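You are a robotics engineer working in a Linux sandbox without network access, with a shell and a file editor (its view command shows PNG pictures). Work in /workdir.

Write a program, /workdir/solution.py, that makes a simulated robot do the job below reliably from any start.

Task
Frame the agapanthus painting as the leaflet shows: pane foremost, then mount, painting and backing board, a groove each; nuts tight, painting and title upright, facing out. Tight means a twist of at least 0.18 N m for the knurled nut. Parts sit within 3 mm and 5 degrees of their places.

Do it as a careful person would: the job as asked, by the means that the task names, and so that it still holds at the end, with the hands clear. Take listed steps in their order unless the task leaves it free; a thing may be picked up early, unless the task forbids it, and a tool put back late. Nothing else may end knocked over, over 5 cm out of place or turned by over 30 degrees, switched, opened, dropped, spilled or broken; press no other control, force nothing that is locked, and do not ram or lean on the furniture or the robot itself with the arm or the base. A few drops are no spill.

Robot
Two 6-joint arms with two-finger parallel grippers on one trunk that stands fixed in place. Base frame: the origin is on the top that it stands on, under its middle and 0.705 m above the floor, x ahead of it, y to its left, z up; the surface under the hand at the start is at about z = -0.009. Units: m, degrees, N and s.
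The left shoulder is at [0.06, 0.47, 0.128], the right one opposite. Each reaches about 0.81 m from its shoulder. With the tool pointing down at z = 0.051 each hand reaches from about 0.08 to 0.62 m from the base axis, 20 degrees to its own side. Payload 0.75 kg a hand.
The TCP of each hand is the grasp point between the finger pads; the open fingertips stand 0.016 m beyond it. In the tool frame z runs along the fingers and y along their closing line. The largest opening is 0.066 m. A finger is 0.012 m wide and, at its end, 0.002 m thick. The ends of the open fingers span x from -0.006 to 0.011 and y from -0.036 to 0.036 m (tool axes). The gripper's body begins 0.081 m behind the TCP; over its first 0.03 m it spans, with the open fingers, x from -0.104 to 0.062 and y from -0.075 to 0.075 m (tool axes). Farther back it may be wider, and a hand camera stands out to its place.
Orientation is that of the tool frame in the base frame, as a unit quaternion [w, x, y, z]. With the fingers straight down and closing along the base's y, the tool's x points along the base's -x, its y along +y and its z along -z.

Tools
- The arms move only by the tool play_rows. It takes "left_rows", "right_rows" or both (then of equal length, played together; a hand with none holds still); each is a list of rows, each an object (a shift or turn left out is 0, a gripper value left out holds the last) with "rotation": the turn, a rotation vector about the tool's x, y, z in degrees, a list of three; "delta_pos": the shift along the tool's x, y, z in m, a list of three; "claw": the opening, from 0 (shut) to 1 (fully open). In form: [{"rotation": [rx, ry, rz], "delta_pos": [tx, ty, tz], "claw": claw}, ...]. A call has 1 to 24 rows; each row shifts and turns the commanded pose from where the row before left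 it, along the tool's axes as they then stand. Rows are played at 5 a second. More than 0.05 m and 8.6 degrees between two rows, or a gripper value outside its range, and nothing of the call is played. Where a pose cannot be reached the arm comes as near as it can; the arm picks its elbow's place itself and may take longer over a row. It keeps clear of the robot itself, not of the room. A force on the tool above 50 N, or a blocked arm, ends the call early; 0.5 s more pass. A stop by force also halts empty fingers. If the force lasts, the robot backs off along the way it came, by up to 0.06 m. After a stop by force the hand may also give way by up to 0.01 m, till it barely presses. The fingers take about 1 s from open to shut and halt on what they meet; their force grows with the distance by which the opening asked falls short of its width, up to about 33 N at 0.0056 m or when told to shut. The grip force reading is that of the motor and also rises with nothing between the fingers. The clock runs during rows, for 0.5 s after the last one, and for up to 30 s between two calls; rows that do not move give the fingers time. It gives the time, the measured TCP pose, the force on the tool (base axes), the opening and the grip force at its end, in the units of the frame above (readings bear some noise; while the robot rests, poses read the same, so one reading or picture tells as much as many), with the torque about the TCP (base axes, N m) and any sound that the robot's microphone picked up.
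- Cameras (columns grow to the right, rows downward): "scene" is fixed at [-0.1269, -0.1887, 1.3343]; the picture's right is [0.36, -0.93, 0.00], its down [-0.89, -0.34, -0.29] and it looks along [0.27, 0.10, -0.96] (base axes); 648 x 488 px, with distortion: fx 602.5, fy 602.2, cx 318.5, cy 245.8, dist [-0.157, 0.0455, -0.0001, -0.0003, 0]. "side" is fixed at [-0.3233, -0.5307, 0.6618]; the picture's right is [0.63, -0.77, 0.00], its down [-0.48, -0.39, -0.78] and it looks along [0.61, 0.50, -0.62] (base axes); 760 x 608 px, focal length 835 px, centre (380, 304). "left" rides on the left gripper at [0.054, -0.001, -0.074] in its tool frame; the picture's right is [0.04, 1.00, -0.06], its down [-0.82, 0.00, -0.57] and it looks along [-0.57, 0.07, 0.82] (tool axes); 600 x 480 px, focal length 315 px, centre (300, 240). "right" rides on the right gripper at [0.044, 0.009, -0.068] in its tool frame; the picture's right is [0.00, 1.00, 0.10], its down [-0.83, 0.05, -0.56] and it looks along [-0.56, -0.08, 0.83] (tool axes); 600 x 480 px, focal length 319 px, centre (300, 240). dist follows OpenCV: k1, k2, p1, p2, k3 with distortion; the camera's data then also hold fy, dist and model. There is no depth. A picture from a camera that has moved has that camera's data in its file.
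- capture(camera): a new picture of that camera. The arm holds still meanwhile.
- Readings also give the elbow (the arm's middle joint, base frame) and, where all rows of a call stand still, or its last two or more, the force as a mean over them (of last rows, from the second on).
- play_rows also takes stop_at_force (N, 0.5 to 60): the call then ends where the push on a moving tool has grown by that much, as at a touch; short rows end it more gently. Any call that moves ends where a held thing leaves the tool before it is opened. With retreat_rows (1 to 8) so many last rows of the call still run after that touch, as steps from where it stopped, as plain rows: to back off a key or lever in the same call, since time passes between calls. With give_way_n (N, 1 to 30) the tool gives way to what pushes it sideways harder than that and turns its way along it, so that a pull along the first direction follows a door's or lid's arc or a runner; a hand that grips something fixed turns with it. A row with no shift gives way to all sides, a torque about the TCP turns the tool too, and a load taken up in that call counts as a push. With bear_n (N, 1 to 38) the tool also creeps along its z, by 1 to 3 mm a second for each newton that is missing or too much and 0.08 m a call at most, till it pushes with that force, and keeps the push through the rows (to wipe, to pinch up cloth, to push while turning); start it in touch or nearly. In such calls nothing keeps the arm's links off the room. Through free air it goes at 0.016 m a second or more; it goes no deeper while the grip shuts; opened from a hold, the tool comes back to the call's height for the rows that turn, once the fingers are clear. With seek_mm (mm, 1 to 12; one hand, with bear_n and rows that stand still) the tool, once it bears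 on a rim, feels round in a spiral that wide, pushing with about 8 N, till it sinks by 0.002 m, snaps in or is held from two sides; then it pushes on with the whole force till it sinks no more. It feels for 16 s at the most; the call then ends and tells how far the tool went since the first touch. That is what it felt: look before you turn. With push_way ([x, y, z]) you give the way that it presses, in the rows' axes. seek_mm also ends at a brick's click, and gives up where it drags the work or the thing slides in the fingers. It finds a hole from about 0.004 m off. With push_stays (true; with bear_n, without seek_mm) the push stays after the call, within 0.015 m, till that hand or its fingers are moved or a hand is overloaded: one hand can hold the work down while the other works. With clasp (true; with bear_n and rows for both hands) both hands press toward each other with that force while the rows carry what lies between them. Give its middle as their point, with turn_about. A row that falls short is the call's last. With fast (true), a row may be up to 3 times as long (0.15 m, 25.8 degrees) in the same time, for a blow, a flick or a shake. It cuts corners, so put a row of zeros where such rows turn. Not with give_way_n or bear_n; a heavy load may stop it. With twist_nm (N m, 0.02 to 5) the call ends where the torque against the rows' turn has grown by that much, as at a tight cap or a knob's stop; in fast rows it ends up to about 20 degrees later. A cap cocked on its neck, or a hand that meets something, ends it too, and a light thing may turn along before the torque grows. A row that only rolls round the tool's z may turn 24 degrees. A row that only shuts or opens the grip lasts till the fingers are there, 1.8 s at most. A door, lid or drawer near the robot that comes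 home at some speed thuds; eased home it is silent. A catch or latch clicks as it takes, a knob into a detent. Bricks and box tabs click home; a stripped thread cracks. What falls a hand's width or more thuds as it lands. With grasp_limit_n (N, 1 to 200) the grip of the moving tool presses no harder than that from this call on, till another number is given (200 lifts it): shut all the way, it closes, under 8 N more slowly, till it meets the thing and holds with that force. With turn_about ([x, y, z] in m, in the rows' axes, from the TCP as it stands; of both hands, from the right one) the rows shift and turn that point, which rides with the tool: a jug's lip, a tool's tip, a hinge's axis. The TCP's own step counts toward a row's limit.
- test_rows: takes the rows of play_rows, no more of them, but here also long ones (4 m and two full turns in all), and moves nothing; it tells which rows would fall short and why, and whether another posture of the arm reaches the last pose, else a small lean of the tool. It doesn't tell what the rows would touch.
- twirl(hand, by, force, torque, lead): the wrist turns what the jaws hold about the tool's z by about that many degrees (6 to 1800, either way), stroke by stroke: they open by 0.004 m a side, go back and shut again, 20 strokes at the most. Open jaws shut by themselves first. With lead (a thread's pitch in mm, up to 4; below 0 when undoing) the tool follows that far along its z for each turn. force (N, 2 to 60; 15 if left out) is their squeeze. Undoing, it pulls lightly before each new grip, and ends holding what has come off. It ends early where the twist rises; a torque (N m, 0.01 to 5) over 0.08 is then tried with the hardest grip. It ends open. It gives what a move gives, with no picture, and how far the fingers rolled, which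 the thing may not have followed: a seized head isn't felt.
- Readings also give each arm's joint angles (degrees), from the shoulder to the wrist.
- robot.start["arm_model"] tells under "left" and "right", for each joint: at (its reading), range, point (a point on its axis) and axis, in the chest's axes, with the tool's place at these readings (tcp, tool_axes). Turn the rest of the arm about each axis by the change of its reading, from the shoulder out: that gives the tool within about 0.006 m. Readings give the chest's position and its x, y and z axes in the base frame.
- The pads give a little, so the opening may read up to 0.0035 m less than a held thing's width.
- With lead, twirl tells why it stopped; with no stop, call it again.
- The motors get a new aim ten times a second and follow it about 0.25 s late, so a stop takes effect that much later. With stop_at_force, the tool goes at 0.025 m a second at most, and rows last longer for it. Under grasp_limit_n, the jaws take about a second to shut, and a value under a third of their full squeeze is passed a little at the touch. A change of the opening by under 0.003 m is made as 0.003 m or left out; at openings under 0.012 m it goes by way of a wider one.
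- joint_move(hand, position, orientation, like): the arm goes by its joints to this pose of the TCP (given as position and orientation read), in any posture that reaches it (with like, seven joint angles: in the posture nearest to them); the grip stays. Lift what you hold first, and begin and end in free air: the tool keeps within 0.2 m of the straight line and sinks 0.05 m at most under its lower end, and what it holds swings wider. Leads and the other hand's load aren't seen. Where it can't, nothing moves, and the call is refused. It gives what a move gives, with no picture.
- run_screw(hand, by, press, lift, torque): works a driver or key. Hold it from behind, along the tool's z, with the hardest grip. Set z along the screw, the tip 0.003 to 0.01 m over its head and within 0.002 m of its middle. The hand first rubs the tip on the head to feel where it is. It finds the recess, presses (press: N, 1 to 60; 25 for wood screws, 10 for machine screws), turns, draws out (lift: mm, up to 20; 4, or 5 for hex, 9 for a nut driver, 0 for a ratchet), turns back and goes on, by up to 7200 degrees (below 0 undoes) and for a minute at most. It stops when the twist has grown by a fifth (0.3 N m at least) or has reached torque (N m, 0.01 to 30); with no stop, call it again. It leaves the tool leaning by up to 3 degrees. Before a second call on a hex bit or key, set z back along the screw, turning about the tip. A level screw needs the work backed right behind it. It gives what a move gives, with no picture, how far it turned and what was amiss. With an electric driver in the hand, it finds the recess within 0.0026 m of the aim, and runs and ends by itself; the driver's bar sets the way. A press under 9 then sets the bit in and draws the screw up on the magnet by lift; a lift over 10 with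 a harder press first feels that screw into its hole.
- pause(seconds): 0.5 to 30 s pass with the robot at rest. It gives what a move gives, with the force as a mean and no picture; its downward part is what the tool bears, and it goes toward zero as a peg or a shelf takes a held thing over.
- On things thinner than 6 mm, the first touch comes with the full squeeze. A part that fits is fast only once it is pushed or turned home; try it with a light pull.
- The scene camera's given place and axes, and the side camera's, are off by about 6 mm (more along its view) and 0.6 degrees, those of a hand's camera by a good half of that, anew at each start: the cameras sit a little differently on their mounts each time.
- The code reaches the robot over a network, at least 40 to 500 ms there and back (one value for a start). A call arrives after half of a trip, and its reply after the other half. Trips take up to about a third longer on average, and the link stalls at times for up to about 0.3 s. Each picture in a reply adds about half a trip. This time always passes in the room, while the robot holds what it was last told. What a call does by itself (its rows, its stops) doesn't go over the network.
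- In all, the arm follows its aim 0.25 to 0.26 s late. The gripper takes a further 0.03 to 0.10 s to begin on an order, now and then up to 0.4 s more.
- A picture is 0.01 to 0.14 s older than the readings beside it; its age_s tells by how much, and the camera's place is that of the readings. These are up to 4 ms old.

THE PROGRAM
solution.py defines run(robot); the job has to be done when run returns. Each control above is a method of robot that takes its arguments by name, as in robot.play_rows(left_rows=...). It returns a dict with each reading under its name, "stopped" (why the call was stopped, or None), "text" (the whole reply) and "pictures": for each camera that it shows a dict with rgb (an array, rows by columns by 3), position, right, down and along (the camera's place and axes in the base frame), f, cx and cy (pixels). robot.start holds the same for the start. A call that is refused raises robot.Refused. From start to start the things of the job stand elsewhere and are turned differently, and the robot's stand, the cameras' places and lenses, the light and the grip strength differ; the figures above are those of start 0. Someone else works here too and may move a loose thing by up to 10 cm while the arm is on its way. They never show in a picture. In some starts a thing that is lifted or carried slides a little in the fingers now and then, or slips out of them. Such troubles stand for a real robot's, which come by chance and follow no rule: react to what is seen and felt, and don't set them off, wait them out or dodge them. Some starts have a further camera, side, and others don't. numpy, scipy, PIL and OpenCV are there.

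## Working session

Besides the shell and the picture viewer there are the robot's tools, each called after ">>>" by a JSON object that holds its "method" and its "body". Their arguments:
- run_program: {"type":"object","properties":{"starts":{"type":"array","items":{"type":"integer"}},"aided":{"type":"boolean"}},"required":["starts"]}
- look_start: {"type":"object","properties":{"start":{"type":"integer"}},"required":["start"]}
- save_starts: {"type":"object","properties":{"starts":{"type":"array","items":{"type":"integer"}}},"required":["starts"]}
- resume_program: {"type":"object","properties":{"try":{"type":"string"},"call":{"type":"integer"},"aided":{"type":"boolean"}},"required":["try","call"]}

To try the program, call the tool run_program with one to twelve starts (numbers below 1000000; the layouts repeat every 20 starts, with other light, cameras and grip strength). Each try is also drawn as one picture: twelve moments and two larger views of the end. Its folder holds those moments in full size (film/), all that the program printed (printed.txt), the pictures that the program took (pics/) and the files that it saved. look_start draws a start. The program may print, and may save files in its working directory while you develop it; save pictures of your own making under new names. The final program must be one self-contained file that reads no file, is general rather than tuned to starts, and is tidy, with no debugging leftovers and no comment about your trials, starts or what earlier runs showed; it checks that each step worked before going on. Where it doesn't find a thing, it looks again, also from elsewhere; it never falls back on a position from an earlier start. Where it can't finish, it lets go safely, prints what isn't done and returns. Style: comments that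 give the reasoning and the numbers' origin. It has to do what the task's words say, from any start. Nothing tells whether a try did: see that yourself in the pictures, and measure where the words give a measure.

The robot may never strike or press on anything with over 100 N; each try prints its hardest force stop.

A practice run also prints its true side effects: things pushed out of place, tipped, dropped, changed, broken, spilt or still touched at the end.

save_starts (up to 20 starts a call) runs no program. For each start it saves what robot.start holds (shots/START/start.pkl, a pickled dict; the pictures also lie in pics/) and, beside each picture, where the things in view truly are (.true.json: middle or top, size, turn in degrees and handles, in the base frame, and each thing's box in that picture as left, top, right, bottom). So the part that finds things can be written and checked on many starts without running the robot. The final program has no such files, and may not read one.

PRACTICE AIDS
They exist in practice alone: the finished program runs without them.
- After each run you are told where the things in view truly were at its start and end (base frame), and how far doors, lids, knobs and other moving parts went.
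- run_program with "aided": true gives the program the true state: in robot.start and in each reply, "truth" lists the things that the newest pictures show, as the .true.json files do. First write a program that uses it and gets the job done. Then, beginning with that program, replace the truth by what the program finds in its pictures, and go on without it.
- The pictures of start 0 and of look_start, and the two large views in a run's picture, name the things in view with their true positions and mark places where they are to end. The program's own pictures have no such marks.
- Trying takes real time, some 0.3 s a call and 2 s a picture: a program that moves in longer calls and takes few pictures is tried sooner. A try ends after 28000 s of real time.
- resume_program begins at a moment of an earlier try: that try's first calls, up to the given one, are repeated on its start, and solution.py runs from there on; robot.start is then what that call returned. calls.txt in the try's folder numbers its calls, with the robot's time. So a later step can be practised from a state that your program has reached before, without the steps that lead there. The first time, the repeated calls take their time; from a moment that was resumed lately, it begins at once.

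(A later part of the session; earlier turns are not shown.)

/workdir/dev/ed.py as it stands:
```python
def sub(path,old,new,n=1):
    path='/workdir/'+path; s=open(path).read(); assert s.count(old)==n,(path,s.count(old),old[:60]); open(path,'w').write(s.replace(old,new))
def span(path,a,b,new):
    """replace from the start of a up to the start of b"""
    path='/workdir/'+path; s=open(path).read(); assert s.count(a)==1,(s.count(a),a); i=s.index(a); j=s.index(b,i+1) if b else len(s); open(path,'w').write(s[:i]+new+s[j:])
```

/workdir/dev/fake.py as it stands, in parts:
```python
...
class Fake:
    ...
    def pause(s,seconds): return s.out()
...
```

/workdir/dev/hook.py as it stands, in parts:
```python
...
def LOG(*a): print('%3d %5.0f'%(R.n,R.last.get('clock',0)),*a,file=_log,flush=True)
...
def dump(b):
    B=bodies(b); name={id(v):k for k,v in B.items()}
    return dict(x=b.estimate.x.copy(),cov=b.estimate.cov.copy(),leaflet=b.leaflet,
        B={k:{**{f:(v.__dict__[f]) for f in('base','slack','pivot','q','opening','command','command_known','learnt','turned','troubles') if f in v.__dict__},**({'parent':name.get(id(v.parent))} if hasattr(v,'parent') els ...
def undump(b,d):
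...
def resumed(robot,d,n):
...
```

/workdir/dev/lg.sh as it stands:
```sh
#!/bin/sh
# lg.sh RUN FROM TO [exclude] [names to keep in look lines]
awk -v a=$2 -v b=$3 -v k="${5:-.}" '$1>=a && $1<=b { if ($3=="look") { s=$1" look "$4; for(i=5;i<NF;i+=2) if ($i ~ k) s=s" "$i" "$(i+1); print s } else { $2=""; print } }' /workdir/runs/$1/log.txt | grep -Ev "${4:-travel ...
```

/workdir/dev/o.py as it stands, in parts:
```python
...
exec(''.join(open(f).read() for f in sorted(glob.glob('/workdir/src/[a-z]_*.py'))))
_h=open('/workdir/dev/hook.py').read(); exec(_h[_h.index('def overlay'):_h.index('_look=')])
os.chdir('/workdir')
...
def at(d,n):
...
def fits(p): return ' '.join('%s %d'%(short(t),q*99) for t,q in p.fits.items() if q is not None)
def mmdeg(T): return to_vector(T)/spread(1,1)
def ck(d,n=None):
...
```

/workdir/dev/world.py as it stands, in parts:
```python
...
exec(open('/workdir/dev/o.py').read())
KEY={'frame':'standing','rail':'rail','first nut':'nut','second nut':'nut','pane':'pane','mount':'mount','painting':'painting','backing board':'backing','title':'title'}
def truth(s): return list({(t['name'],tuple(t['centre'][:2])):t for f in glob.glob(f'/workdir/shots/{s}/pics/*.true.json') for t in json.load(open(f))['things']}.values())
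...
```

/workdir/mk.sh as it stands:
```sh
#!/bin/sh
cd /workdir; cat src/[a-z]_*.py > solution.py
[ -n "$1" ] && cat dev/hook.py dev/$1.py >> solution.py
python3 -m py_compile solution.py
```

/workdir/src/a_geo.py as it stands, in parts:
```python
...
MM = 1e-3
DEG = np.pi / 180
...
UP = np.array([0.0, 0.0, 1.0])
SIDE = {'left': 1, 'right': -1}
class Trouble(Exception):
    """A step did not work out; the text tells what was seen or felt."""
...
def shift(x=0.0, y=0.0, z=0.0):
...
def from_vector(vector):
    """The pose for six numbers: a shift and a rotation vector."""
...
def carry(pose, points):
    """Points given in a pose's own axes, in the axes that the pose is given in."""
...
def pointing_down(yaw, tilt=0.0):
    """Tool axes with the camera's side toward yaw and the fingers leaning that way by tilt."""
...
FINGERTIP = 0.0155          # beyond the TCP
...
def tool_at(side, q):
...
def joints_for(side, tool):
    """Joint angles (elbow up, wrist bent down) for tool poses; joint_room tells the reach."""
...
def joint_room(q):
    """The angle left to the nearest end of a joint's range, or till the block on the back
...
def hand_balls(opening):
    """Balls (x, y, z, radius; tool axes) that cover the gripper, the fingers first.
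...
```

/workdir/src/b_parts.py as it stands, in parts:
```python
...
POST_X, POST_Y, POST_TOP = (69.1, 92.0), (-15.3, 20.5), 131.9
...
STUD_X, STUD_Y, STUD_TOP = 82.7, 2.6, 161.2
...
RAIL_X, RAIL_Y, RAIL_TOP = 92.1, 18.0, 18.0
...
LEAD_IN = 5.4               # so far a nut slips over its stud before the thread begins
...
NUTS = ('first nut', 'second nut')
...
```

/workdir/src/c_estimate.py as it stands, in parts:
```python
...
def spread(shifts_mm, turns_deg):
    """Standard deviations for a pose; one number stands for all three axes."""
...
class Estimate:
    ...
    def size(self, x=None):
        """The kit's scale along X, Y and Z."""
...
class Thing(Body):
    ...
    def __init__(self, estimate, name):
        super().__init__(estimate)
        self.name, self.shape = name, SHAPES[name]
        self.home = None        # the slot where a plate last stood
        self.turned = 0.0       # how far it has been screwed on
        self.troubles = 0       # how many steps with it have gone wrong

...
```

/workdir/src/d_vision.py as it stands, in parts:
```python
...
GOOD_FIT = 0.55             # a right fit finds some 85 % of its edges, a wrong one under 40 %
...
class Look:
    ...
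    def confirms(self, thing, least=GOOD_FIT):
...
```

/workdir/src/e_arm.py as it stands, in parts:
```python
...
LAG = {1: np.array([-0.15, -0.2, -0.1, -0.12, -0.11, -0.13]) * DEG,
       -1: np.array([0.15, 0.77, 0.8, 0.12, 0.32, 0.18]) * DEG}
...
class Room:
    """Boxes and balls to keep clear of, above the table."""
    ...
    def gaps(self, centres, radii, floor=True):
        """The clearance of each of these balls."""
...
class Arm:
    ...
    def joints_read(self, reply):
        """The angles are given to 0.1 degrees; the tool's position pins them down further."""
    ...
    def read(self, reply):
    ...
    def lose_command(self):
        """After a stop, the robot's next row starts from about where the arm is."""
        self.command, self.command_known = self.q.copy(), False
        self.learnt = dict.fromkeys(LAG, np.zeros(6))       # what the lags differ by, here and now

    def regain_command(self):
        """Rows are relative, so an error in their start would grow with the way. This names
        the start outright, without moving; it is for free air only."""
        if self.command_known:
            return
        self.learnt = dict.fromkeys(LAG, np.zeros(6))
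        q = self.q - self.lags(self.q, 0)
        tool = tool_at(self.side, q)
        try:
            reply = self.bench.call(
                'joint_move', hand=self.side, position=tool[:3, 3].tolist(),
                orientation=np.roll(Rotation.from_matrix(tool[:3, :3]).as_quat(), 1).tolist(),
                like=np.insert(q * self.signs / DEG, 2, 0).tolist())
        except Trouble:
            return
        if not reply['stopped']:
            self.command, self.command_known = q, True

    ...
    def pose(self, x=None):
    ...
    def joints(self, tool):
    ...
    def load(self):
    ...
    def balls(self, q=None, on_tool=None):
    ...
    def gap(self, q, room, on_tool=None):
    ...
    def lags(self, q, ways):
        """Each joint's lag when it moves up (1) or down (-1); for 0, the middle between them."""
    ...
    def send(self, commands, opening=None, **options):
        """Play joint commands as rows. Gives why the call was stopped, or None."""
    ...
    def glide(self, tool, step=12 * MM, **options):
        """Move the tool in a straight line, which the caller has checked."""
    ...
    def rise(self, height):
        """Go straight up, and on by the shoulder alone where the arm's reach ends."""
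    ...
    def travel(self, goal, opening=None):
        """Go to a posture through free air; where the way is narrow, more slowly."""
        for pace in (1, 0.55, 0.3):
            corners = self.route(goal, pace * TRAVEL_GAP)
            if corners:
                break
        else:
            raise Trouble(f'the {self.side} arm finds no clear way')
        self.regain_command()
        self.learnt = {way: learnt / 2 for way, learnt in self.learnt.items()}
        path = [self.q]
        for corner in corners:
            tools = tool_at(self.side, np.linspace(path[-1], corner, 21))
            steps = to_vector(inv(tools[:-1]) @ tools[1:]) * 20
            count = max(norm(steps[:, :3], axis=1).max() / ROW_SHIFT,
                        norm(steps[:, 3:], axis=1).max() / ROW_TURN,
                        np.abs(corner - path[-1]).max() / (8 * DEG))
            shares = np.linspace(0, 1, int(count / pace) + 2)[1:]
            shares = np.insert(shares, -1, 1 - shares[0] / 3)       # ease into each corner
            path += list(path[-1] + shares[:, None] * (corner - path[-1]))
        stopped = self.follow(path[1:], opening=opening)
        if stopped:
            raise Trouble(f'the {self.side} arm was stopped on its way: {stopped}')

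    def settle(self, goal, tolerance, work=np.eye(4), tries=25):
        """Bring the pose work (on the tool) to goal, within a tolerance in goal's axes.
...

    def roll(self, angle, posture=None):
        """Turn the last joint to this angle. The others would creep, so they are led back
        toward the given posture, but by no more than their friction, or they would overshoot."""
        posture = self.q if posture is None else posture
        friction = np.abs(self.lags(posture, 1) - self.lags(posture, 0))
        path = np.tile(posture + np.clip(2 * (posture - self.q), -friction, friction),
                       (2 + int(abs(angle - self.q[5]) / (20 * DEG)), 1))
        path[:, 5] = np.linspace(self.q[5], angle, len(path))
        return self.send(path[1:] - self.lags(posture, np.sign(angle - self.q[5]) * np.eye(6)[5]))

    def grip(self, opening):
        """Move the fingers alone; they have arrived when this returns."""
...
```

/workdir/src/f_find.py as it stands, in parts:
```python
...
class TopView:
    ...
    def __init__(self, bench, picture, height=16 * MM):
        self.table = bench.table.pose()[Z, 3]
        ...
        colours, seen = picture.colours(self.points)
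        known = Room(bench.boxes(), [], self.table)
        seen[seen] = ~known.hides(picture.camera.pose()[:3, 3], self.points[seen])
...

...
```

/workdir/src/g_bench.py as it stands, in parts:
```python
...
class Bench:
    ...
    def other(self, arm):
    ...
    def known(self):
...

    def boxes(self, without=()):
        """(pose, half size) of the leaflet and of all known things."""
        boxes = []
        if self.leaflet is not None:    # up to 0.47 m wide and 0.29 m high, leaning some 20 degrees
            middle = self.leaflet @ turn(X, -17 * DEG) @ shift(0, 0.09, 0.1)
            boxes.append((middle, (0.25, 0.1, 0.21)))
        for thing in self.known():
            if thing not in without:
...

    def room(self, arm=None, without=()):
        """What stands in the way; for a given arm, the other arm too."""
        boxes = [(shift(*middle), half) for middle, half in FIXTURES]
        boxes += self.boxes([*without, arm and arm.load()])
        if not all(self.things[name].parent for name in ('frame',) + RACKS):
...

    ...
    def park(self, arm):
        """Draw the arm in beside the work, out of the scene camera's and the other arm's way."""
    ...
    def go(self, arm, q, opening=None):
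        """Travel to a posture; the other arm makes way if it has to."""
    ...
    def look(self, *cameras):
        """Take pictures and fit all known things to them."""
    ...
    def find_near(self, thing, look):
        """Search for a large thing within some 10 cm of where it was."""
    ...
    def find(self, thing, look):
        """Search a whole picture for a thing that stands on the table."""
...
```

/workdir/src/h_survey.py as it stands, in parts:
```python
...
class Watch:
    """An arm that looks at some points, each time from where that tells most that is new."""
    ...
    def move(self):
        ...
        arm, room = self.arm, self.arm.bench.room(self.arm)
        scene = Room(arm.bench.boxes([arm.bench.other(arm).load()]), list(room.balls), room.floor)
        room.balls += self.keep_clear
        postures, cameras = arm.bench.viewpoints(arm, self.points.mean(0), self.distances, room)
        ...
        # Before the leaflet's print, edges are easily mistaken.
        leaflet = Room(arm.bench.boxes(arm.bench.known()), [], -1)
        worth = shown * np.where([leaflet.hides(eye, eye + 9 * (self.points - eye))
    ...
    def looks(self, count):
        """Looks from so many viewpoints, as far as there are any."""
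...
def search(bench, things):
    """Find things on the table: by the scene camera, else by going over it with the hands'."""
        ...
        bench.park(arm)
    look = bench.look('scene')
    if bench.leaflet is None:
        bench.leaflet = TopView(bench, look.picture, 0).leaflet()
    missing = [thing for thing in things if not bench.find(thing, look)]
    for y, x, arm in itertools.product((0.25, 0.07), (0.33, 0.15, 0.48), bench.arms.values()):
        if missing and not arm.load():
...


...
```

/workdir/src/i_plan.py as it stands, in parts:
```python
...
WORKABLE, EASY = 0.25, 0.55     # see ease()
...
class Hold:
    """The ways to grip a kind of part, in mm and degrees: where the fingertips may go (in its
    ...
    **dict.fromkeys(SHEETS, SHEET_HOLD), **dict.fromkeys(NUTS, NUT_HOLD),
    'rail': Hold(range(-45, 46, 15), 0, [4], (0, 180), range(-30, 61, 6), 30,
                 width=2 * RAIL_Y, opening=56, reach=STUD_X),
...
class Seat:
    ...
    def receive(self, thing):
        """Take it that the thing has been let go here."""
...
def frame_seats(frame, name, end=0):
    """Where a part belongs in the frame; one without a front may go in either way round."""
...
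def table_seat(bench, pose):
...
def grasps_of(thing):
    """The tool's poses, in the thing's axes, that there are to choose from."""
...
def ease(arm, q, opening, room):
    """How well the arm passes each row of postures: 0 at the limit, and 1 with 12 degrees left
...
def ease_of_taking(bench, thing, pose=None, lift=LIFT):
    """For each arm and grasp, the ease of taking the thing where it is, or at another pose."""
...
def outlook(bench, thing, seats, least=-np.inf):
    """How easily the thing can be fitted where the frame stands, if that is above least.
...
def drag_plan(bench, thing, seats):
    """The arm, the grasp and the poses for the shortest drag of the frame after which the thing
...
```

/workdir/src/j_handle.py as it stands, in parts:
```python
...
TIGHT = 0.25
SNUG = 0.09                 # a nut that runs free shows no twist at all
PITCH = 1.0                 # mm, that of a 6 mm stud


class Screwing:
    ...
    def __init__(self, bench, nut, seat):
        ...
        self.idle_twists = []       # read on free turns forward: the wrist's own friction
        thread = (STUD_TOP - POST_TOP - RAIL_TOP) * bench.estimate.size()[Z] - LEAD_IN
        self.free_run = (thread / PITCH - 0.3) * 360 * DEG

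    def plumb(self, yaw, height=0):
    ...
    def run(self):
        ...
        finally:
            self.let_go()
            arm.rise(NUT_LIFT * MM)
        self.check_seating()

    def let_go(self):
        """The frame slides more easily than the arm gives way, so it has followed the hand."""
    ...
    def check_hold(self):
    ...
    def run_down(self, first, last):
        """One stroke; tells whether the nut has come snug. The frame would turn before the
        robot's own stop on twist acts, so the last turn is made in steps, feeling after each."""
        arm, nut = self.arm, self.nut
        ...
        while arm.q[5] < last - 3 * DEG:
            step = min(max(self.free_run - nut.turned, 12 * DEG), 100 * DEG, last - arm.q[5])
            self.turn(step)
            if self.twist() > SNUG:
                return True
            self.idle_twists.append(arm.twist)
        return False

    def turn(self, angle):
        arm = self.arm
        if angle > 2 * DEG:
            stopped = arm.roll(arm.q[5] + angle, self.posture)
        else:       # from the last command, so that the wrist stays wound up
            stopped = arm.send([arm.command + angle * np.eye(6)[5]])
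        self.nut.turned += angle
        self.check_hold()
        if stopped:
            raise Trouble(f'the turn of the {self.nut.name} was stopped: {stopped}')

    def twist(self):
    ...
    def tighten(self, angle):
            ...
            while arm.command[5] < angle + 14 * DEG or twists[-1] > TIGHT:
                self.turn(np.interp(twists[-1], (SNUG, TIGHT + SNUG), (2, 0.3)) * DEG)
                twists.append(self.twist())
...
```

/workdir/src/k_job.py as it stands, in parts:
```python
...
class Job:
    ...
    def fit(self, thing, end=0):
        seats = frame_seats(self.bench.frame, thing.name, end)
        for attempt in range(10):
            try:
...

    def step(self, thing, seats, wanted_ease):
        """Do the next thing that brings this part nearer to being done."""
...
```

```bash
cd /workdir && sh dev/lg.sh 033_start151 311 490 "travel|settle|nod|look" "fram" | cut -c1-170 | head -64
```

```text
312 __init__ PLAN first nut right ease 1.00 tilt 0 (0)
319 take w 46.0 TROUBLE the first nut is not seen where it was
319 !!!!! TROUBLE the first nut is not seen where it was
319 ===== first nut
327 find first nut 1.0  (0)
328 __init__ PLAN first nut right ease 1.00 tilt 0 (0)
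337 STOP in row 9 (right hand): the held thing left the tool
337 take w 0.0 TROUBLE the right arm was stopped while lifting: stopped in row 9 (right hand): the held thing left the tool
337 !!!!! TROUBLE the right arm was stopped while lifting: stopped in row 9 (right hand): the held thing left the tool
337 ===== first nut
347 find first nut 1.0  (0)
348 __init__ PLAN first nut right ease 1.00 tilt 0 (0)
356 take w 23.4 (8)
363 measure [-2.6 -2.7 23.1 -2.6 -2.7 23.1] d 0.42 in [-0.2 -0.3 -0.7 -0.9 0.5 0] (2)
369 measure [-0.9 -0.6 4.5 -0.9 -0.6 4.5] d 0.35 in [-0.5 -0.7 -0.7 -1.9 1.1 0] (2)
380 measure [-0.5 -0.6 -6.7 -0.5 -0.6 -6.7] d 0.33 in [-0.7 -1.1 -0.9 -3.1 1.8 0] (2)
384 release [-0.3 -0.1 0 0 -0.1 0] (4)
384 ===== first nut
396 twist -24:0.00 -0:-0.02 -0:-0.01 30:0.01 -150:-0.01 -150:0.03
406 take_hold -150 w 22.4 n 31 frame (382 21 -96) (10)
409 twist -50:0.06 50:0.03 150:0.03
419 take_hold -150 w 23.7 n 31 frame (383 21 -97) (10)
422 twist -50:0.04 50:0.04 150:0.01
429 take_hold -150 w 23.7 n 31 frame (382 21 -97) (7)
432 twist -50:0.10 49:0.03 149:0.04
446 take_hold -150 w 22.4 n 31 frame (383 20 -97) (14)
449 twist -50:0.07 49:0.07 149:0.03
457 take_hold -150 w 23.9 n 31 frame (384 20 -97) (8)
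460 twist -50:0.08 50:0.04 150:0.03
467 take_hold -150 w 23.4 n 31 frame (384 20 -96) (7)
470 twist -50:0.06 51:0.02 150:0.06
476 take_hold -150 w 23.7 n 31 frame (389 17 -94) (6)
478 twist -49:0.08 49:0.41
481 take_hold -150 w 46.0 n 31 frame (389 23 -96) TROUBLE the frame is not seen where it was
481 twist -155:-0.02
483 !!!!! TROUBLE the frame is not seen where it was
483 ===== first nut
487 !!!!! TROUBLE the frame is not seen where it was
487 ===== first nut
```

```bash
cd /workdir && cat > dev/turns.py <<'E'
exec(open('/workdir/dev/o.py').read())
import re
R=[]
for f in sorted(sum([glob.glob(f'/workdir/runs/{p}*/log.txt') for p in sys.argv[1:]],[])):
    d=f.split('/')[-2]; b=ck(d); sz=b.estimate.size(); tot=0; last=None; done=True; out=[]
    for l in open(f):
        m=re.search(r'measure \[ *(\S+) +(\S+) +(\S+)',l)
        if m: z=float(m.group(3))
        if ' release' in l: tot=0; done=False; last=None
        m=re.search(r'take_hold (-?\d+) w .* n (\d+)',l)
        if m: last=int(m.group(1))
        if ' twist ' in l and last is not None and not done:
            for a,t in re.findall(r'(-?\d+):(-?[\d.]+)',l):
                if float(t)>.17: done=True; out.append('%.2f (z %.1f tw %s)'%((tot+int(a)-last)/360,z,t)); break
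            else: tot+=int(a)-last
    if out: R.append((sz[2],d[-3:],'%.2f'%sz[0],'pred %.1f'%(11.3*sz[2]-5.4),*out))
for r in sorted(R): print('%.2f'%r[0],*r[1:])
E
OMP_NUM_THREADS=1 python3 dev/turns.py 032 033
```

```text
0.87 147 0.97 pred 4.5 6.61 (z -5.5 tw 0.23) 6.37 (z -5.7 tw 0.28)
0.89 154 0.93 pred 4.7 5.36 (z -4.1 tw 0.25) 5.34 (z -5.2 tw 0.19)
0.90 157 0.92 pred 4.7 5.44 (z -4.8 tw 0.20) 5.43 (z -5.2 tw 0.19)
0.91 152 0.95 pred 4.9 7.11 (z -4.3 tw 0.21) 7.09 (z -4.9 tw 0.20)
0.92 156 0.98 pred 5.0 7.11 (z -3.7 tw 0.18) 7.14 (z -3.3 tw 0.28)
0.93 158 0.98 pred 5.2 5.59 (z -4.4 tw 0.36) 5.63 (z -5.0 tw 0.24)
0.95 155 1.00 pred 5.4 5.58 (z -6.2 tw 0.38) 5.55 (z -6.4 tw 0.24)
0.96 146 0.97 pred 5.4 6.99 (z -3.6 tw 0.19) 7.05 (z -4.7 tw 0.19)
0.96 142 0.98 pred 5.5 7.34 (z -3.8 tw 0.23) 6.89 (z -4.7 tw 0.33)
0.97 144 1.03 pred 5.6 7.29 (z -3.3 tw 0.18) 7.12 (z -4.5 tw 0.22)
0.97 159 1.02 pred 5.6 6.81 (z -4.4 tw 0.32) 6.89 (z -4.8 tw 0.22)
1.03 149 1.00 pred 6.2 7.04 (z -4.5 tw 0.22) 7.05 (z -4.1 tw 0.23)
1.07 151 1.00 pred 6.7 5.55 (z -6.7 tw 0.41)
1.10 141 0.97 pred 7.1 6.79 (z -5.1 tw 0.21) 6.79 (z -5.4 tw 0.56)
```

```bash
cd /workdir && sh dev/lg.sh 033_start151 483 547 "travel|settle|nod|=====" "fram|rail" | cut -c1-120 | head -40; OMP_NUM_THREADS=1 python3 dev/tr.py 033_start151 right 333 341 nut;  OMP_NUM_THREADS=1 python3 dev/tr.py 033_start153 left 266 276 nut; sh dev/lg.sh 033_start153 256 330 "travel|settle|nod|=====|look" "firs" | cut -c1-120 | head -30
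```

```text
483 !!!!! TROUBLE the frame is not seen where it was
487 look s fram 27 rail 41
487 !!!!! TROUBLE the frame is not seen where it was
488 look s fram 80 rail 72
491 look r fram 86 rail 87
493 look r fram 94 rail 76
494 twist -155:-0.01 0:0.00 30:0.03 -150:-0.06 -150:-0.05
497 look r fram 95 rail 88
505 take_hold -150 w 22.9 n 31 frame (437 4 -133) (11)
506 twist -52:0.57
509 look r fram 31 rail 13
509 take_hold -150 w 45.5 n 31 frame (437 7 -136) TROUBLE the frame is not seen where it was
509 twist -155:0.01
511 !!!!! TROUBLE the frame is not seen where it was
515 look s fram 22 rail 20
515 !!!!! TROUBLE the frame is not seen where it was
516 look s
516 find frame 0.4567901234567901 -> False (0)
518 look l
518 find frame 0.7525773195876289  (0)
520 look s fram 50 rail 79
520 !!!!! TROUBLE the frame is not seen where it was
521 look s
521 find frame 0.3178294573643411 -> False (0)
523 look l
523 find frame 0.9145299145299145  (0)
525 look s fram 82 rail 92
528 look r fram 97 rail 99
544 look r fram 96 rail 99
544 DRAG right (462 -66 169) to (313 -37 -178) got (310 -37 -178)
547 cpu 90
333 cap ('knurle', [232, 139, 8], -132.0, 0) ('knurle', [257, -280, 8], -115.0, 0)
334 [ 249.4 -280.6 17.9] [ 45.4 -0.2 134.6 -2.3 44.8 -35.7] w46.0 F 1 2 5 r6
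335 [ 249.1 -281.4 15.9] [ 45.4 0.2 134.6 -2.4 44.8 -35.8] w46.0 F -2 -2 4 r3
336 [ 249.2 -281.8 15.4] [ 45.3 0.3 134.6 -2.4 44.8 -35.8] w22.9 F -3 -3 2 r3
337 [ 247.5 -280.1 60.7] [ 45.6 -6.2 131.1 -1.9 54.5 -36.2] w0.0 F -1 0 -1 r9
338 [ 247.5 -280.1 60.7] [ 45.6 -6.2 131.1 -1.9 54.5 -36.2] w0.0 F -2 -2 -2 r0
339 [365.9 -99.8 214.4] [ 47.5 19.9 66.3 6.9 85.1 -145.5] w65.5 F -9 -10 -7 r24
340 [372.7 -79.5 236.8] [ 47.8 24.2 55.7 8.7 89.9 -164.2] w65.5 F -11 -13 -8 r7
341 cap ('knurle', [232, 139, 8], -132.0, 0) ('knurle', [245, -267, 8], -109.0, 0)
266 [410. 265.5 21. ] [-33.6 13.1 116.5 9.9 36.9 145.6] w45.6 F 2 -1 5 r6
267 [409.8 265.2 17.9] [-33.6 13.6 116.5 9.9 36.6 145.8] w45.6 F -4 3 4 r3
268 [410.3 264.5 17.2] [-33.6 13.7 116.5 9.7 36.3 146. ] w23.2 F -1 1 3 r3
269 [410.4 262.2 60. ] [-33.8 9. 113.3 7.7 44.1 148.7] w23.2 F -1 0 -8 r9
270 cap ('knurle', [414, 258, 51], 171.0, 0) ('knurle', [134, -142, 8], 67.0, 0)
271 [443. 201.3 124.1] [-39.9 18.1 86.3 10.8 68.5 114.7] w0.0 F 4 -4 3 r22
272 [442.9 201.4 124.1] [-39.9 18.2 86.3 10.8 68.6 114.7] w0.0 F -2 3 -3 r0
273 [417.9 111.6 210.1] [-50. 36.8 39.1 11.9 107.7 136.6] w65.6 F -13 16 -8 r14
274 cap ('knurle', [474, 142, 8], -48.0, 0) ('knurle', [134, -142, 8], 67.0, 0)
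275 [415. 139.9 210.9] [-41.1 9.7 83.5 -6.5 64.5 71.9] w65.6 F 10 -10 3 r21
276 cap ('knurle', [474, 142, 8], -48.0, 0) ('knurle', [134, -142, 8], 67.0, 0)
260 __init__ PLAN first nut left ease 1.00 tilt 15 (0)
269 take w 23.2 (9)
271 STOP in row 8 (left hand): the held thing left the tool
271 !!!!! TROUBLE the left arm was stopped on its way: stopped in row 8 (left hand): the held thing left the tool
279 find first nut 0.8888888888888888 -> False (0)
281 find first nut None -> False (0)
284 find first nut 0.6923076923076923 -> False (0)
287 find first nut 0.9166666666666666 -> False (0)
290 find first nut 0.6666666666666666 -> False (0)
294 find first nut 0.45 -> False (0)
298 find first nut 0.35714285714285715 -> False (0)
302 find first nut None -> False (0)
307 find first nut 0.6666666666666666 -> False (0)
312 find first nut 0.5454545454545454 -> False (0)
317 find first nut 0.21428571428571427 -> False (0)
322 find first nut 1.0 -> False (0)
327 find first nut 0.35294117647058826 -> False (0)
329 !!!!! TROUBLE not to be seen: first nut
```

```bash
cd /workdir && ls runs/033_start168/o2* | tail -2; python3 - <<'E'
import cv2
a=cv2.imread('/workdir/runs/033_start168/film.png'); print(a.shape)
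E
python3 dev/g.py 2 750 runs/033_start168/o209.jpg runs/033_start153/o279.jpg runs/033_start153/o322.jpg runs/033_start168/film/11*.png
```

```text
runs/033_start168/o208.jpg
runs/033_start168/o209.jpg
(1000, 1280, 3)
```

View /workdir/v/m.png

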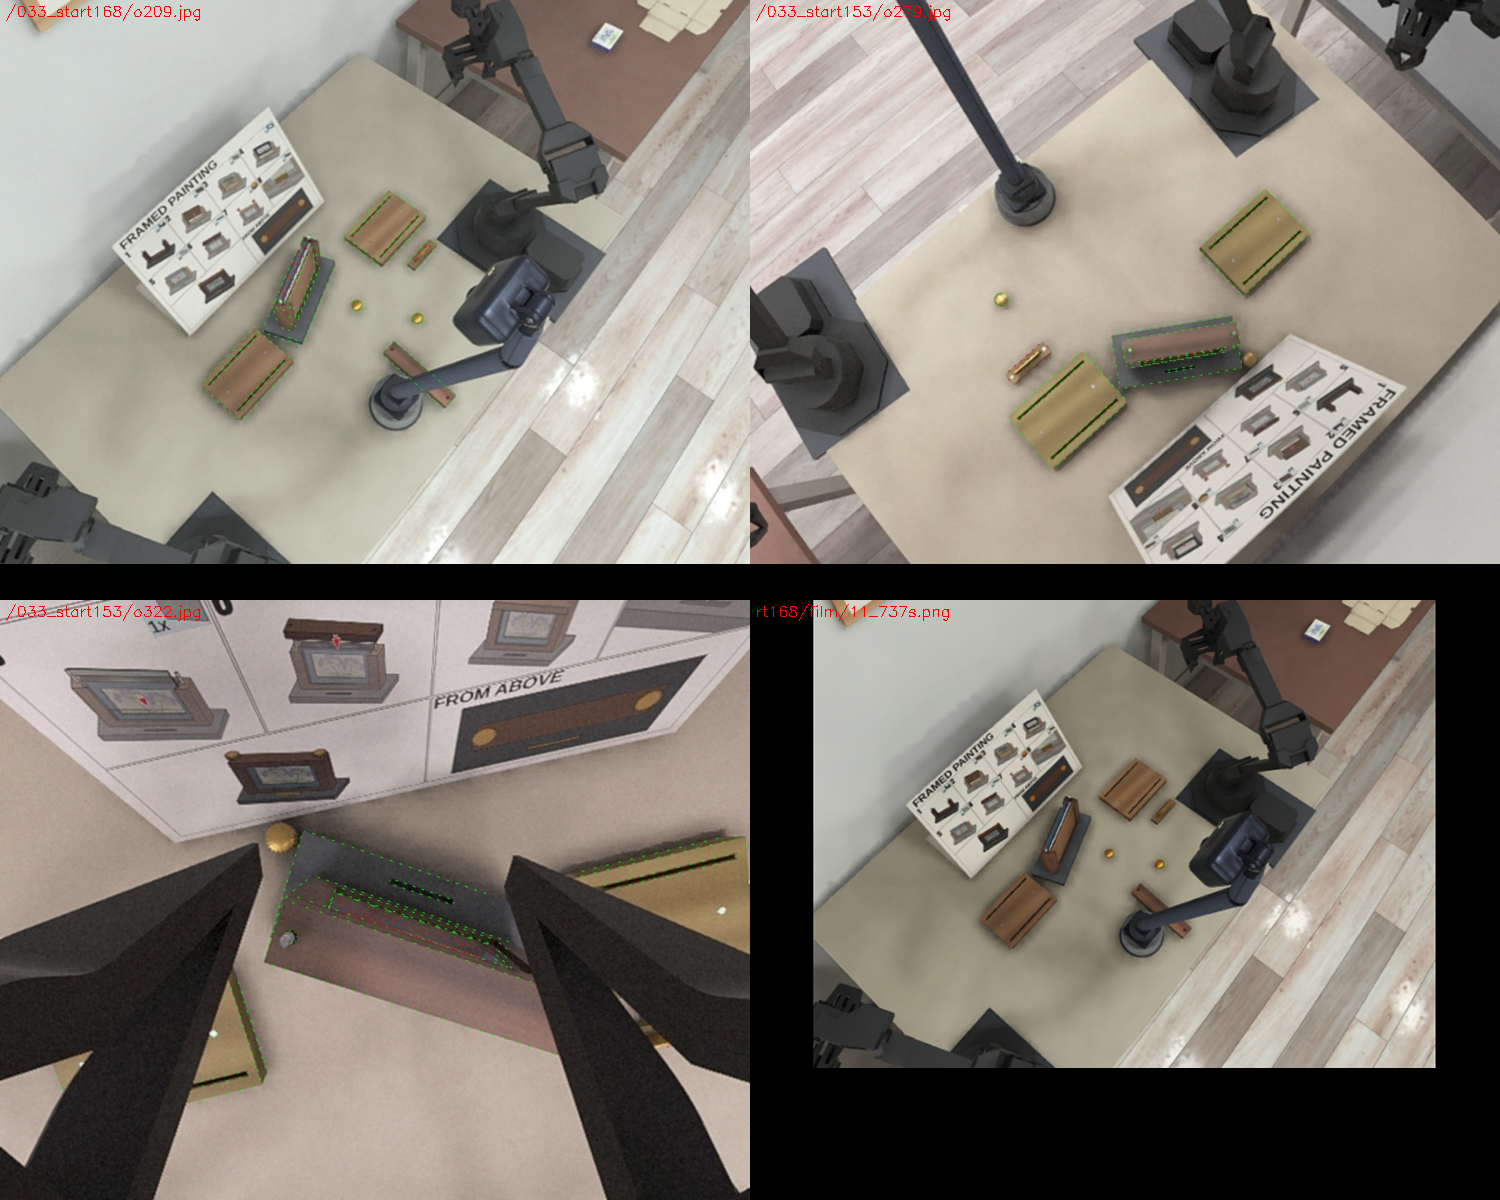

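```bash
cd /workdir && cat > /tmp/e.py <<'E'
exec(open('/workdir/dev/ed.py').read())
sub('src/j_handle.py','''PITCH = 1.0                 # mm, that of a 6 mm stud
''','''FREE_RUN = 4.5 * 360 * DEG  # some 6 mm of thread lie above the rail, at about 1 mm a turn
''')
sub('src/j_handle.py','''        thread = (STUD_TOP - POST_TOP - RAIL_TOP) * bench.estimate.size()[Z] - LEAD_IN
        self.free_run = (thread / PITCH - 0.3) * 360 * DEG
''','''        # Both studs are alike, so a nut that is done tells more exactly how far this one runs.
        done = [bench.things[name].turned for name in NUTS if name != nut.name]
        self.free_run = max(FREE_RUN, 0.85 * done[0])
''')
sub('src/j_handle.py','''            step = min(max(self.free_run - nut.turned, 12 * DEG), 100 * DEG, last - arm.q[5])
            self.turn(step)
            if self.twist() > SNUG:
                return True
            self.idle_twists.append(arm.twist)
        return False

    def turn(self, angle):
        arm = self.arm
        if angle > 2 * DEG:
            stopped = arm.roll(arm.q[5] + angle, self.posture)
        else:       # from the last command, so that the wrist stays wound up
            stopped = arm.send([arm.command + angle * np.eye(6)[5]])
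        self.nut.turned += angle
        self.check_hold()
        if stopped:
''','''            step = np.clip(self.free_run - nut.turned, 12 * DEG, (12 if nut.snug else 100) * DEG)
            before = arm.q[5]
            stopped = arm.roll(min(before + step, last), self.posture, twist_nm=TIGHT)
            nut.turned += arm.q[5] - before
            self.check_hold()
            if stopped or self.twist() > SNUG:
                nut.snug |= self.twist() > 1.5 * SNUG
                return True
            self.idle_twists.append(arm.twist)
        return False

    def wind(self, angle):
        """Turn on from the last command, so that the wrist stays wound up."""
        stopped = self.arm.send([self.arm.command + angle * np.eye(6)[5]])
        self.check_hold()
        if stopped:
''')
sub('src/j_handle.py','''        """One stroke; tells whether the nut has come snug. The frame would turn before the
        robot's own stop on twist acts, so the last turn is made in steps, feeling after each."""''','''        """One stroke; tells whether the nut has come snug. The frame would turn before the
        robot's own stop on twist acts, so the last turns are made in steps, feeling after each."""''')
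sub('src/j_handle.py','self.turn(np.interp','self.wind(np.interp')
sub('src/c_estimate.py','''        self.turned = 0.0       # how far it has been screwed on
''','''        self.turned = 0.0       # how far a nut has been screwed on,
        self.snug = False       # and whether it has been felt to bear
''')
sub('src/e_arm.py','def roll(self, angle, posture=None):','def roll(self, angle, posture=None, **options):')
sub('src/e_arm.py','''        return self.send(path[1:] - self.lags(posture, np.sign(angle - self.q[5]) * np.eye(6)[5]))''','''        way = np.sign(angle - self.q[5]) * np.eye(6)[5]
        return self.send(path[1:] - self.lags(posture, way), **options)''')
sub('dev/hook.py',"'turned','troubles'","'turned','snug','troubles'")
sub('src/i_plan.py',"'rail': Hold(range(-45, 46, 15)","'rail': Hold(range(-75, 76, 15)")
sub('src/g_bench.py','''    def boxes(self, without=()):
        """(pose, half size) of the leaflet and of all known things."""
        boxes = []
        if self.leaflet is not None:    # up to 0.47 m wide and 0.29 m high, leaning some 20 degrees
            middle = self.leaflet @ turn(X, -17 * DEG) @ shift(0, 0.09, 0.1)
            boxes.append((middle, (0.25, 0.1, 0.21)))
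        for thing''','''    def leaflet_boxes(self, margin=0.0):
        """It is 0.39 to 0.47 m wide and up to 0.29 m high, and leans back some 20 degrees."""
        if self.leaflet is None:
            return []
        middle = self.leaflet @ turn(X, -17 * DEG) @ shift(0, 0.1, 0.1)
        return [(middle, (0.2 + margin, 0.1 + margin / 7, 0.21))]

    def boxes(self, without=()):
        """(pose, half size) for all known things."""
        boxes = []
        for thing''')
sub('src/g_bench.py',"boxes += self.boxes([*without, arm and arm.load()])","boxes += self.leaflet_boxes(0.045) + self.boxes([*without, arm and arm.load()])")
sub('src/f_find.py',"Room(bench.boxes(), [], self.table)","Room(bench.boxes() + bench.leaflet_boxes(), [], self.table)")
sub('src/h_survey.py',"Room(arm.bench.boxes(arm.bench.known()), [], -1)","Room(arm.bench.leaflet_boxes(), [], -1)")
sub('src/h_survey.py','''        scene = Room(arm.bench.boxes([arm.bench.other(arm).load()]), list(room.balls), room.floor)
''','''        solids = arm.bench.boxes([arm.bench.other(arm).load()]) + arm.bench.leaflet_boxes()
        scene = Room(solids, list(room.balls), room.floor)
''')
sub('src/j_handle.py','''    look = bench.look('scene')
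    if look.fits[bench.frame] is not None and not look.confirms(bench.frame):
        if not bench.find_near(bench.frame, look):
            bench.frame.parent = None
''','''    frame, look = bench.frame, bench.look('scene')
    if look.fits[frame] is not None and not look.confirms(frame, GOOD_FIT - 0.1 * frame.troubles):
        if not bench.find_near(frame, look):
            frame.parent = None
            frame.troubles += 1     # perhaps this camera just sees it badly
''')
span('src/k_job.py',"        for attempt in range(10):","    def step(",'''        troubles = []
        for attempt in range(16):
            try:
                self.step(thing, seats, EASY if attempt == 0 else WORKABLE + 0.1)
            except Trouble as trouble:
                print(f'{thing.name}: {trouble}')
                troubles.append(str(trouble))
                thing.troubles += 1
            if thing in self.fitted:
                thing.slack = np.zeros(6)       # from now on it only moves with the frame
                return
            if troubles and troubles[-5:] == 5 * troubles[-1:]:
                break
        raise Trouble(f'the {thing.name} could not be fitted')

''')
E
python3 /tmp/e.py && ./mk.sh t_all && cat > /tmp/a.py <<'E'
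exec(open('/workdir/dev/o.py').read())
b=ck('033_start168'); t=b.things['rail']; S=frame_seats(b.frame,'rail'); print(mmdeg(t.pose()))
e=ease_of_taking(b,t); print(e.max(1)); G=grasps_of(t); i=e[1].argmax(); print(carry(G[i],FINGERTIP*UP)/MM,np.arcsin(G[i][2,0])/DEG)
a=b.arms['right']; q=a.joints(t.pose()@G[i]); g=b.room(without=[t]).gaps(*a.balls(q,hand_balls(.056))); print(np.round(q/DEG),np.round(g/MM))
b,c=at('033_start153',279); L=b.look(*c); t=b.things['first nut']; print(b.find(t,L),mmdeg(t.pose()),carry(inv(b.leaflet),t.middle()))
S=frame_seats(b.frame,t.name,1); print(outlook(b,t,S)); t0=time.time(); d=drag_plan(b,t,S); print(time.time()-t0, d and (mmdeg(d[2][0]),mmdeg(d[2][-1])))
if d: table_seat(b,d[2][-1]).receive(b.frame); print(outlook(b,t,S))
b,c=at('032_start150',506); L=b.look(*c); t=b.things['second nut']; print(b.find(t,L),mmdeg(t.pose()),ease_of_taking(b,t).max())
E
OMP_NUM_THREADS=1 python3 /tmp/a.py;  sh dev/lg.sh 033_start155 160 186 "travel" "back" | cut -c1-120
```

```text
[  2.44 -77.06  -0.8    0.     0.    -3.44]
[0.92 0.92]
[67.51  0.    7.15] -29.999999999999996
[  74.   21.  108.   32.   60. -124.] [  7.   7.   4.   4.  14.  14.   9.   9.  22.  17.  16.  16.  31.  19.  24.  24.  44.  20.  34.  34.  56.  18.  45.  44.  41.  39.  43.  56.  60.  37.  56.  22.  31.  49.  79.  99. 201. 195. 181.
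 148. 127. 102. 158. 208.]
True [476.8  145.08  -1.14   0.     0.    -0.  ] [-0.12 -0.01  0.01]
-0.41718638861707286
5.847512245178223 (array([391.54,  52.44,  -0.99,   0.  ,   0.  ,  63.08]), array([268.15,  66.15,  -0.99,   0.  ,   0.  , 103.76]))
0.4300154684685642
True [ 523.45 -177.71   -1.16    0.     -0.     -0.  ] 0.8969099883930267
164 look s back 79
164 __init__ PLAN backing board left ease 0.67 tilt 30 (0)
167 look l back 92
169 settle l [0.4 -0.8 1.5 0.2 0.2 -0.2] (1)
170 look l back 95
184 settle l [-2.8 0.7 3.2 -0.1 -0.2 -0.1] TROUBLE the left arm does not come to where it is sent
185 take w 26.5 TROUBLE the left arm does not come to where it is sent
185 !!!!! TROUBLE the left arm does not come to where it is sent
185 ===== backing board
```

```bash
cd /workdir && OMP_NUM_THREADS=1 python3 dev/tr.py 033_start155 left 169 185 | awk 'NR<6 || NR>11'; cat dev/t_nut.py | head -30; ls runs/033_start152/ck* | tr '\n' ' ' | sed 's,runs/033_start152/,,g'; grep "=====" runs/033_start152/log.txt | head -14 | tr '\n' ' '
```

```text
169 [ 312.8 -137. 109.8] [ -63. 50. 39. -15.2 65.5 -144.8] w26.5 F 1 -3 -2 r3
171 [ 311. -135.5 86.6] [ -62.9 49.9 43.6 -16.2 61.7 -142.8] w26.5 F -1 -1 3 r6
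172 [ 312.8 -136.6 92.6] [ -63. 49.9 42.4 -15.7 62.3 -143.5] w26.5 F -6 13 -4 r3
173 [ 311.9 -134.8 88.2] [ -63. 49.9 43.2 -15.7 62.2 -143.5] w26.5 F 6 -13 2 r3
174 [ 311.9 -135.6 84.9] [ -63. 49.9 43.9 -16. 61.2 -143.2] w26.5 F 8 -16 1 r3
181 [ 311.5 -135.1 84.9] [ -63. 49.9 43.9 -16. 61.5 -143.2] w26.5 F -3 6 -5 r3
182 [ 311.5 -135.1 84.9] [ -63. 49.9 43.8 -16. 61.5 -143.2] w26.5 F -4 5 -5 r3
183 [ 311.5 -135.1 84.9] [ -63. 49.9 43.8 -16. 61.5 -143.2] w26.5 F -4 5 -4 r3
184 [ 311.5 -135.1 84.9] [ -63. 49.9 43.8 -16. 61.5 -143.2] w26.5 F -3 5 -4 r3
185 [ 310.7 -134. 130.4] [ -63. 50.3 34.2 -14.8 70.7 -146.2] w26.5 F -10 18 -4 r9

def run(robot):
    b=resumed(robot,'016_start34',255)
    def roll(ang,per=20,**o):
        c=int(abs(ang)/per)+1; q0=a.q[5]
        r=b.call('play_rows',**{a.side+'_rows':[{'rotation':[0,0,ang/c]}]*c+[{}]*3},**o)
        if r['stopped']: a.lose_command()
        else: a.command[5]+=ang*DEG
        LOG('roll %.0f went %.1f lag %.2f tw %.3f open %.1f gf %.0f'%(ang,(a.q[5]-q0)/DEG,(a.q-a.command)[5]/DEG,np.dot(r[a.side+'_moment'],tool_at(a.side,a.q)[:3,2]),a.opening/MM,r[a.side+'_grip_force']),to_vector(inv(t.seat.pose(0))@a.pose())[:3]/MM); return r['stopped']
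    def shut(n): b.call('play_rows',**{a.side+'_rows':[{'claw':0},{},{}]},grasp_limit_n=n)
    def see(): t.thing.put(b.frame,spread((.3,.3,1.5),.5)); b.look(a.side); LOG(TR('nut','standing')[:2],to_vector(inv(t.seat.pose())@t.thing.pose())[:3]/MM)
    try:
        n='first nut'; p=Plan(b,b.things[n],frame_seats(b.frame,n,1)); LOG(p.arm.side,p.ease)
        t=Transfer(p); t.take(); t.bring(); t.hover(HOVER,1.5); t.measure(); t.hover(HOVER); a=t.arm
        for d in (-5,-8): t.nod(d)
        t.measure(); LOG(TR('nut','standing')[:2])
        b.park(b.other(a)); see()
        for i in range(9):
            a.grip(.040); roll(-150-a.q[5]/DEG)
            P=t.thing.pose(); a.settle(shift(*P[:3,3]+UP*(.004+FINGERTIP))@pointing_down(heading(a.pose())),spread((.5,.5,1),(1,1,20)))
            shut(8); s=roll(150-a.q[5]/DEG,twist_nm=.08); see()
            if s: break
        roll(0); roll(10); roll(10); shut(200)
        for i in range(8): roll(.7)
        see(); roll(5); see()
    except Trouble as e: print(e)
ck112.pkl ck149.pkl ck196.pkl ck233.pkl ck278.pkl ck28.pkl ck471.pkl ck512.pkl ck66.pkl ck697.pkl ck730.pkl  28    85 ===== pane  66   148 ===== pane  66   148 ===== mount 112   226 ===== mount 112   226 ===== painting 149   296 ===== painting 149   296 ===== backing board 196   377 ===== backing board 196   377 ===== rail 233   442 ===== rail 233   442 ===== first nut 278   531 ===== first nut 471   854 ===== second nut 512   925 ===== second nut 
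```

```bash
cd /workdir && cat > /tmp/a.py <<'E'
exec(open('/workdir/dev/o.py').read())
b,c=at('033_start155',170); a=b.arms['left']; print({k:v/DEG for k,v in a.learnt.items()}); L=load('033_start155'); T=tool_at('left',a.command)
for i in range(171,186):
    for r in L[i][1]['left_rows']: T=T@from_vector(np.r_[r['delta_pos'],np.array(r['rotation'])*DEG])
    q=a.joints_read(L[i][2]); 
    if i%2: print(i,(q-joints_for('left',T))/DEG,q[1]/DEG)
print({k:v/DEG for k,v in ck('033_start155',185).arms['left'].learnt.items()}, a.lags(a.q,1)/DEG,a.lags(a.q,-1)/DEG)
E
OMP_NUM_THREADS=1 python3 /tmp/a.py
```

```text
{1: array([ 0.08, -0.21,  0.7 , -0.01, -0.37,  0.14]), -1: array([ 0.06, -0.08,  0.69,  0.06, -0.58,  0.35])}
171 [-0.06  0.06  1.43 -0.23 -0.78  0.62] 49.87621145728398
173 [ 0.07  1.37  0.93 -0.05 -0.39  0.43] 49.85601177868054
175 [ 0.08  1.43  1.96 -0.07 -1.28  0.43] 49.883975166390194
177 [ 0.07  1.42  2.49 -0.07 -1.46  0.43] 49.86999637826061
179 [ 0.07  1.42  2.49 -0.07 -1.46  0.43] 49.86999637826061
181 [ 0.07  1.42  2.49 -0.07 -1.46  0.43] 49.86999637826061
183 [ 0.07  1.42  2.49 -0.07 -1.48  0.43] 49.89451951906538
185 [ 0.2   0.13  1.5  -0.03 -0.44  0.33] 50.3056665697076
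{1: array([ 0.09, -0.23,  1.  ,  0.05, -1.  ,  0.49]), -1: array([ 0.06, -0.08,  1.  , -0.19, -1.  ,  0.32])} [-0.07  0.1   0.6  -0.13 -0.48  0.01] [ 0.21  2.78  1.49  0.18 -0.26  0.53]
```

```bash
cd /workdir && cat > /tmp/a.py <<'E'
exec(open('/workdir/dev/o.py').read())
np.set_printoptions(precision=1)
L=load('033_start155'); print([i for i,r in enumerate(L) if r[0]=='joint_move'])
for n,c,st in load('033_start155','states'):
    if 140<n<230 and c[0]!='scene': l=st['B']['arm left']; print(n,np.round(l['q']/DEG).astype(int),(l['learnt'][1]+l['learnt'][-1])/2/DEG)
print(L[177][2]['text'][:300])
for d in sorted(glob.glob('/workdir/runs/033*')):
    d=d.split('/')[-1]; print(d[-3:],*[np.percentile([abs(st['B']['arm '+s]['learnt'][w])/DEG for n,c,st in load(d,'states') for w in (1,-1)],97,axis=0) for s in SIDE])
E
OMP_NUM_THREADS=1 python3 /tmp/a.py
```

```text
[1, 4]
147 [-54  37  39  18 112  63] [ 0.  -0.5  0.8 -0.1 -0.6 -0.2]
151 [-54  39  40  18 112  63] [ 0.  -0.5  0.8 -0.1 -0.6 -0.2]
154 [-54  37  54  17 100  60] [ 0.  -0.5  0.8 -0.1 -0.6 -0.2]
158 [-54  37  45  18 108  63] [ 0.  -0.5  0.8 -0.1 -0.6 -0.2]
167 [ -63   49   36  -15   69 -145] [ 0.1 -0.2  0.4 -0.  -0.5  0.2]
170 [ -63   50   39  -15   66 -145] [ 0.1 -0.1  0.7  0.  -0.5  0.2]
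191 [ -63   50   34  -15   70 -146] [ 0.1 -0.2  0.5 -0.1 -0.5  0.4]
195 [ -63   50   39  -15   66 -145] [ 0.1 -0.1  0.6 -0.  -0.6  0.4]
205 [ -36   17   69  -27   82 -102] [ 0.1  0.1  0.2  0.  -0.3  0.3]
212 [ -36   21   69  -27   82 -102] [ 0.1  0.1  0.2  0.  -0.3  0.3]
219 [ -36   22   69  -27   82 -102] [ 0.1  0.1  0.2  0.  -0.3  0.3]
222 [-36  23  81 -29  71 -95] [ 0.1  0.1  0.2  0.  -0.3  0.3]
226 [-36  21  75 -28  77 -99] [ 0.1  0.1  0.2  0.  -0.3  0.3]
clock: 353.9
left_position: [0.3131, -0.1321, 0.0818]
left_orientation: [-0.178, -0.653, 0.715, -0.177]
left_ft_force: [-3.4, 5.3, -5.5]
left_mean force: [-2.7, 5.89, -4.52]
left_moment: [-0.21, -0.13, 0.04]
left_gripper_width: 0.0265
left_grip_force: 0.0
left_joint angles: [62.9, 49.9, 0.0, 43.9, 1
149 [0.3 0.5 0.7 0.2 0.3 0.5] [0.3 0.6 1.  0.5 0.6 0.4]
151 [0.3 0.4 0.6 0.3 0.5 0.4] [0.3 0.5 0.8 0.3 0.6 0.4]
152 [0.3 0.2 0.3 0.4 0.3 0.3] [0.4 0.4 0.7 0.3 0.4 0.5]
153 [0.3 0.3 0.4 0.2 0.4 0.4] [0.7 0.7 0.8 0.4 0.7 0.6]
154 [0.6 0.8 0.7 0.2 0.3 0.5] [0.7 0.4 0.7 0.3 0.5 0.6]
155 [0.2 0.5 0.7 0.2 0.7 0.6] [0.2 0.2 0.4 0.3 0.2 0.3]
156 [0.4 0.3 0.4 0.5 0.3 0.7] [0.3 0.3 0.5 0.5 0.4 0.4]
157 [0.6 0.4 0.6 0.2 0.5 0.5] [0.3 0.4 0.3 0.2 0.3 0.4]
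158 [0.3 0.8 0.6 0.3 0.5 0.4] [0.5 0.5 0.7 0.5 0.5 0.3]
159 [0.3 0.6 0.7 0.4 0.4 0.6] [0.4 0.3 0.3 0.3 0.2 0.4]
168 [0.2 0.4 0.3 0.3 0.2 0.2] [0.3 0.2 0.5 0.3 0.3 0.3]
```

```bash
cd /workdir && python3 - <<'E'
exec(open('/workdir/dev/ed.py').read())
sub('src/e_arm.py','''        self.command, self.command_known = self.q.copy(), False
''','''        self.command = self.q.copy()
''')
sub('src/e_arm.py','''        if self.command_known:
            return
        self.learnt = dict.fromkeys(LAG, np.zeros(6))
        q =''','''        self.learnt = {way: learnt / 2 for way, learnt in self.learnt.items()}
        q =''')
sub('src/e_arm.py',"self.command, self.command_known = q, True","self.command = q")
sub('src/e_arm.py','''        self.regain_command()
        self.learnt = {way: learnt / 2 for way, learnt in self.learnt.items()}
''','''        self.regain_command()
''')
sub('src/j_handle.py','''        self.let_go()
        arm.regain_command()
''','''        self.let_go()
''')
sub('src/j_handle.py','''                nut.snug |= self.twist() > 1.5 * SNUG
                return True
''','''                nut.snug |= self.twist() > 1.5 * SNUG
                self.let_go()
                arm.regain_command()
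                return True
''')
E
cat > dev/t_drop.py <<'E'

def run(robot):
    j=resumed(robot,'033_start152',233); b=j.bench; a=b.arms['right']; rnd=np.random.default_rng(5)
    for x in b.arms.values(): b.park(x)
    b.look('scene')
    t=min((b.things[n] for n in NUTS),key=lambda t:t.middle()[Y]); o=[b.things[n] for n in NUTS if b.things[n] is not t][0]
    def truth(): return max((x for x in R.truth if 'nut' in x['name']),key=lambda x:norm(x['centre']-o.middle()))
    off=t.middle()-truth()['centre']; t.parent=None; z0=b.table.pose()[Z,3]; c=truth()['centre']+off
    for i in range(16):
      try:
        P=np.array([shift(*c[:2],z0+.005+FINGERTIP)@pointing_down(y) for y in rnd.uniform(-3,3,40)])
        e=ease(a,a.joints(np.stack([P,shift(z=.045)@P],1)),.046,b.room()); P=P[e.argmax()]
        if e.max()<=0: print('stuck',c); break
        b.go(a,a.joints(shift(z=.045)@P),.046); a.glide(P); a.settle(P,spread(1.5,2)); a.grip(0); a.rise(.045)
        Q=a.joints(np.array([shift(.17,-.02,z0+rnd.uniform(.05,.09))@pointing_down(y,rnd.uniform(-.6,.6)) for y in rnd.uniform(-3,3,40)]))
        Q=Q[(joint_room(Q)>.1)&(a.gap(Q,b.room(a))>.02)]
        a.travel(Q[0]); a.grip(.046); R.pause(seconds=2); b.park(a); b.look('scene'); T=truth(); c=T['centre']+off; LOG('NUT',T['centre'],T['yaw'],T['tilt'],list(c))
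        list(Watch(a,[c+.012*UP],(.11,.18)).looks(3))
      except Trouble as e: print(e)
E
./mk.sh t_drop
```

```text
(no output)
```

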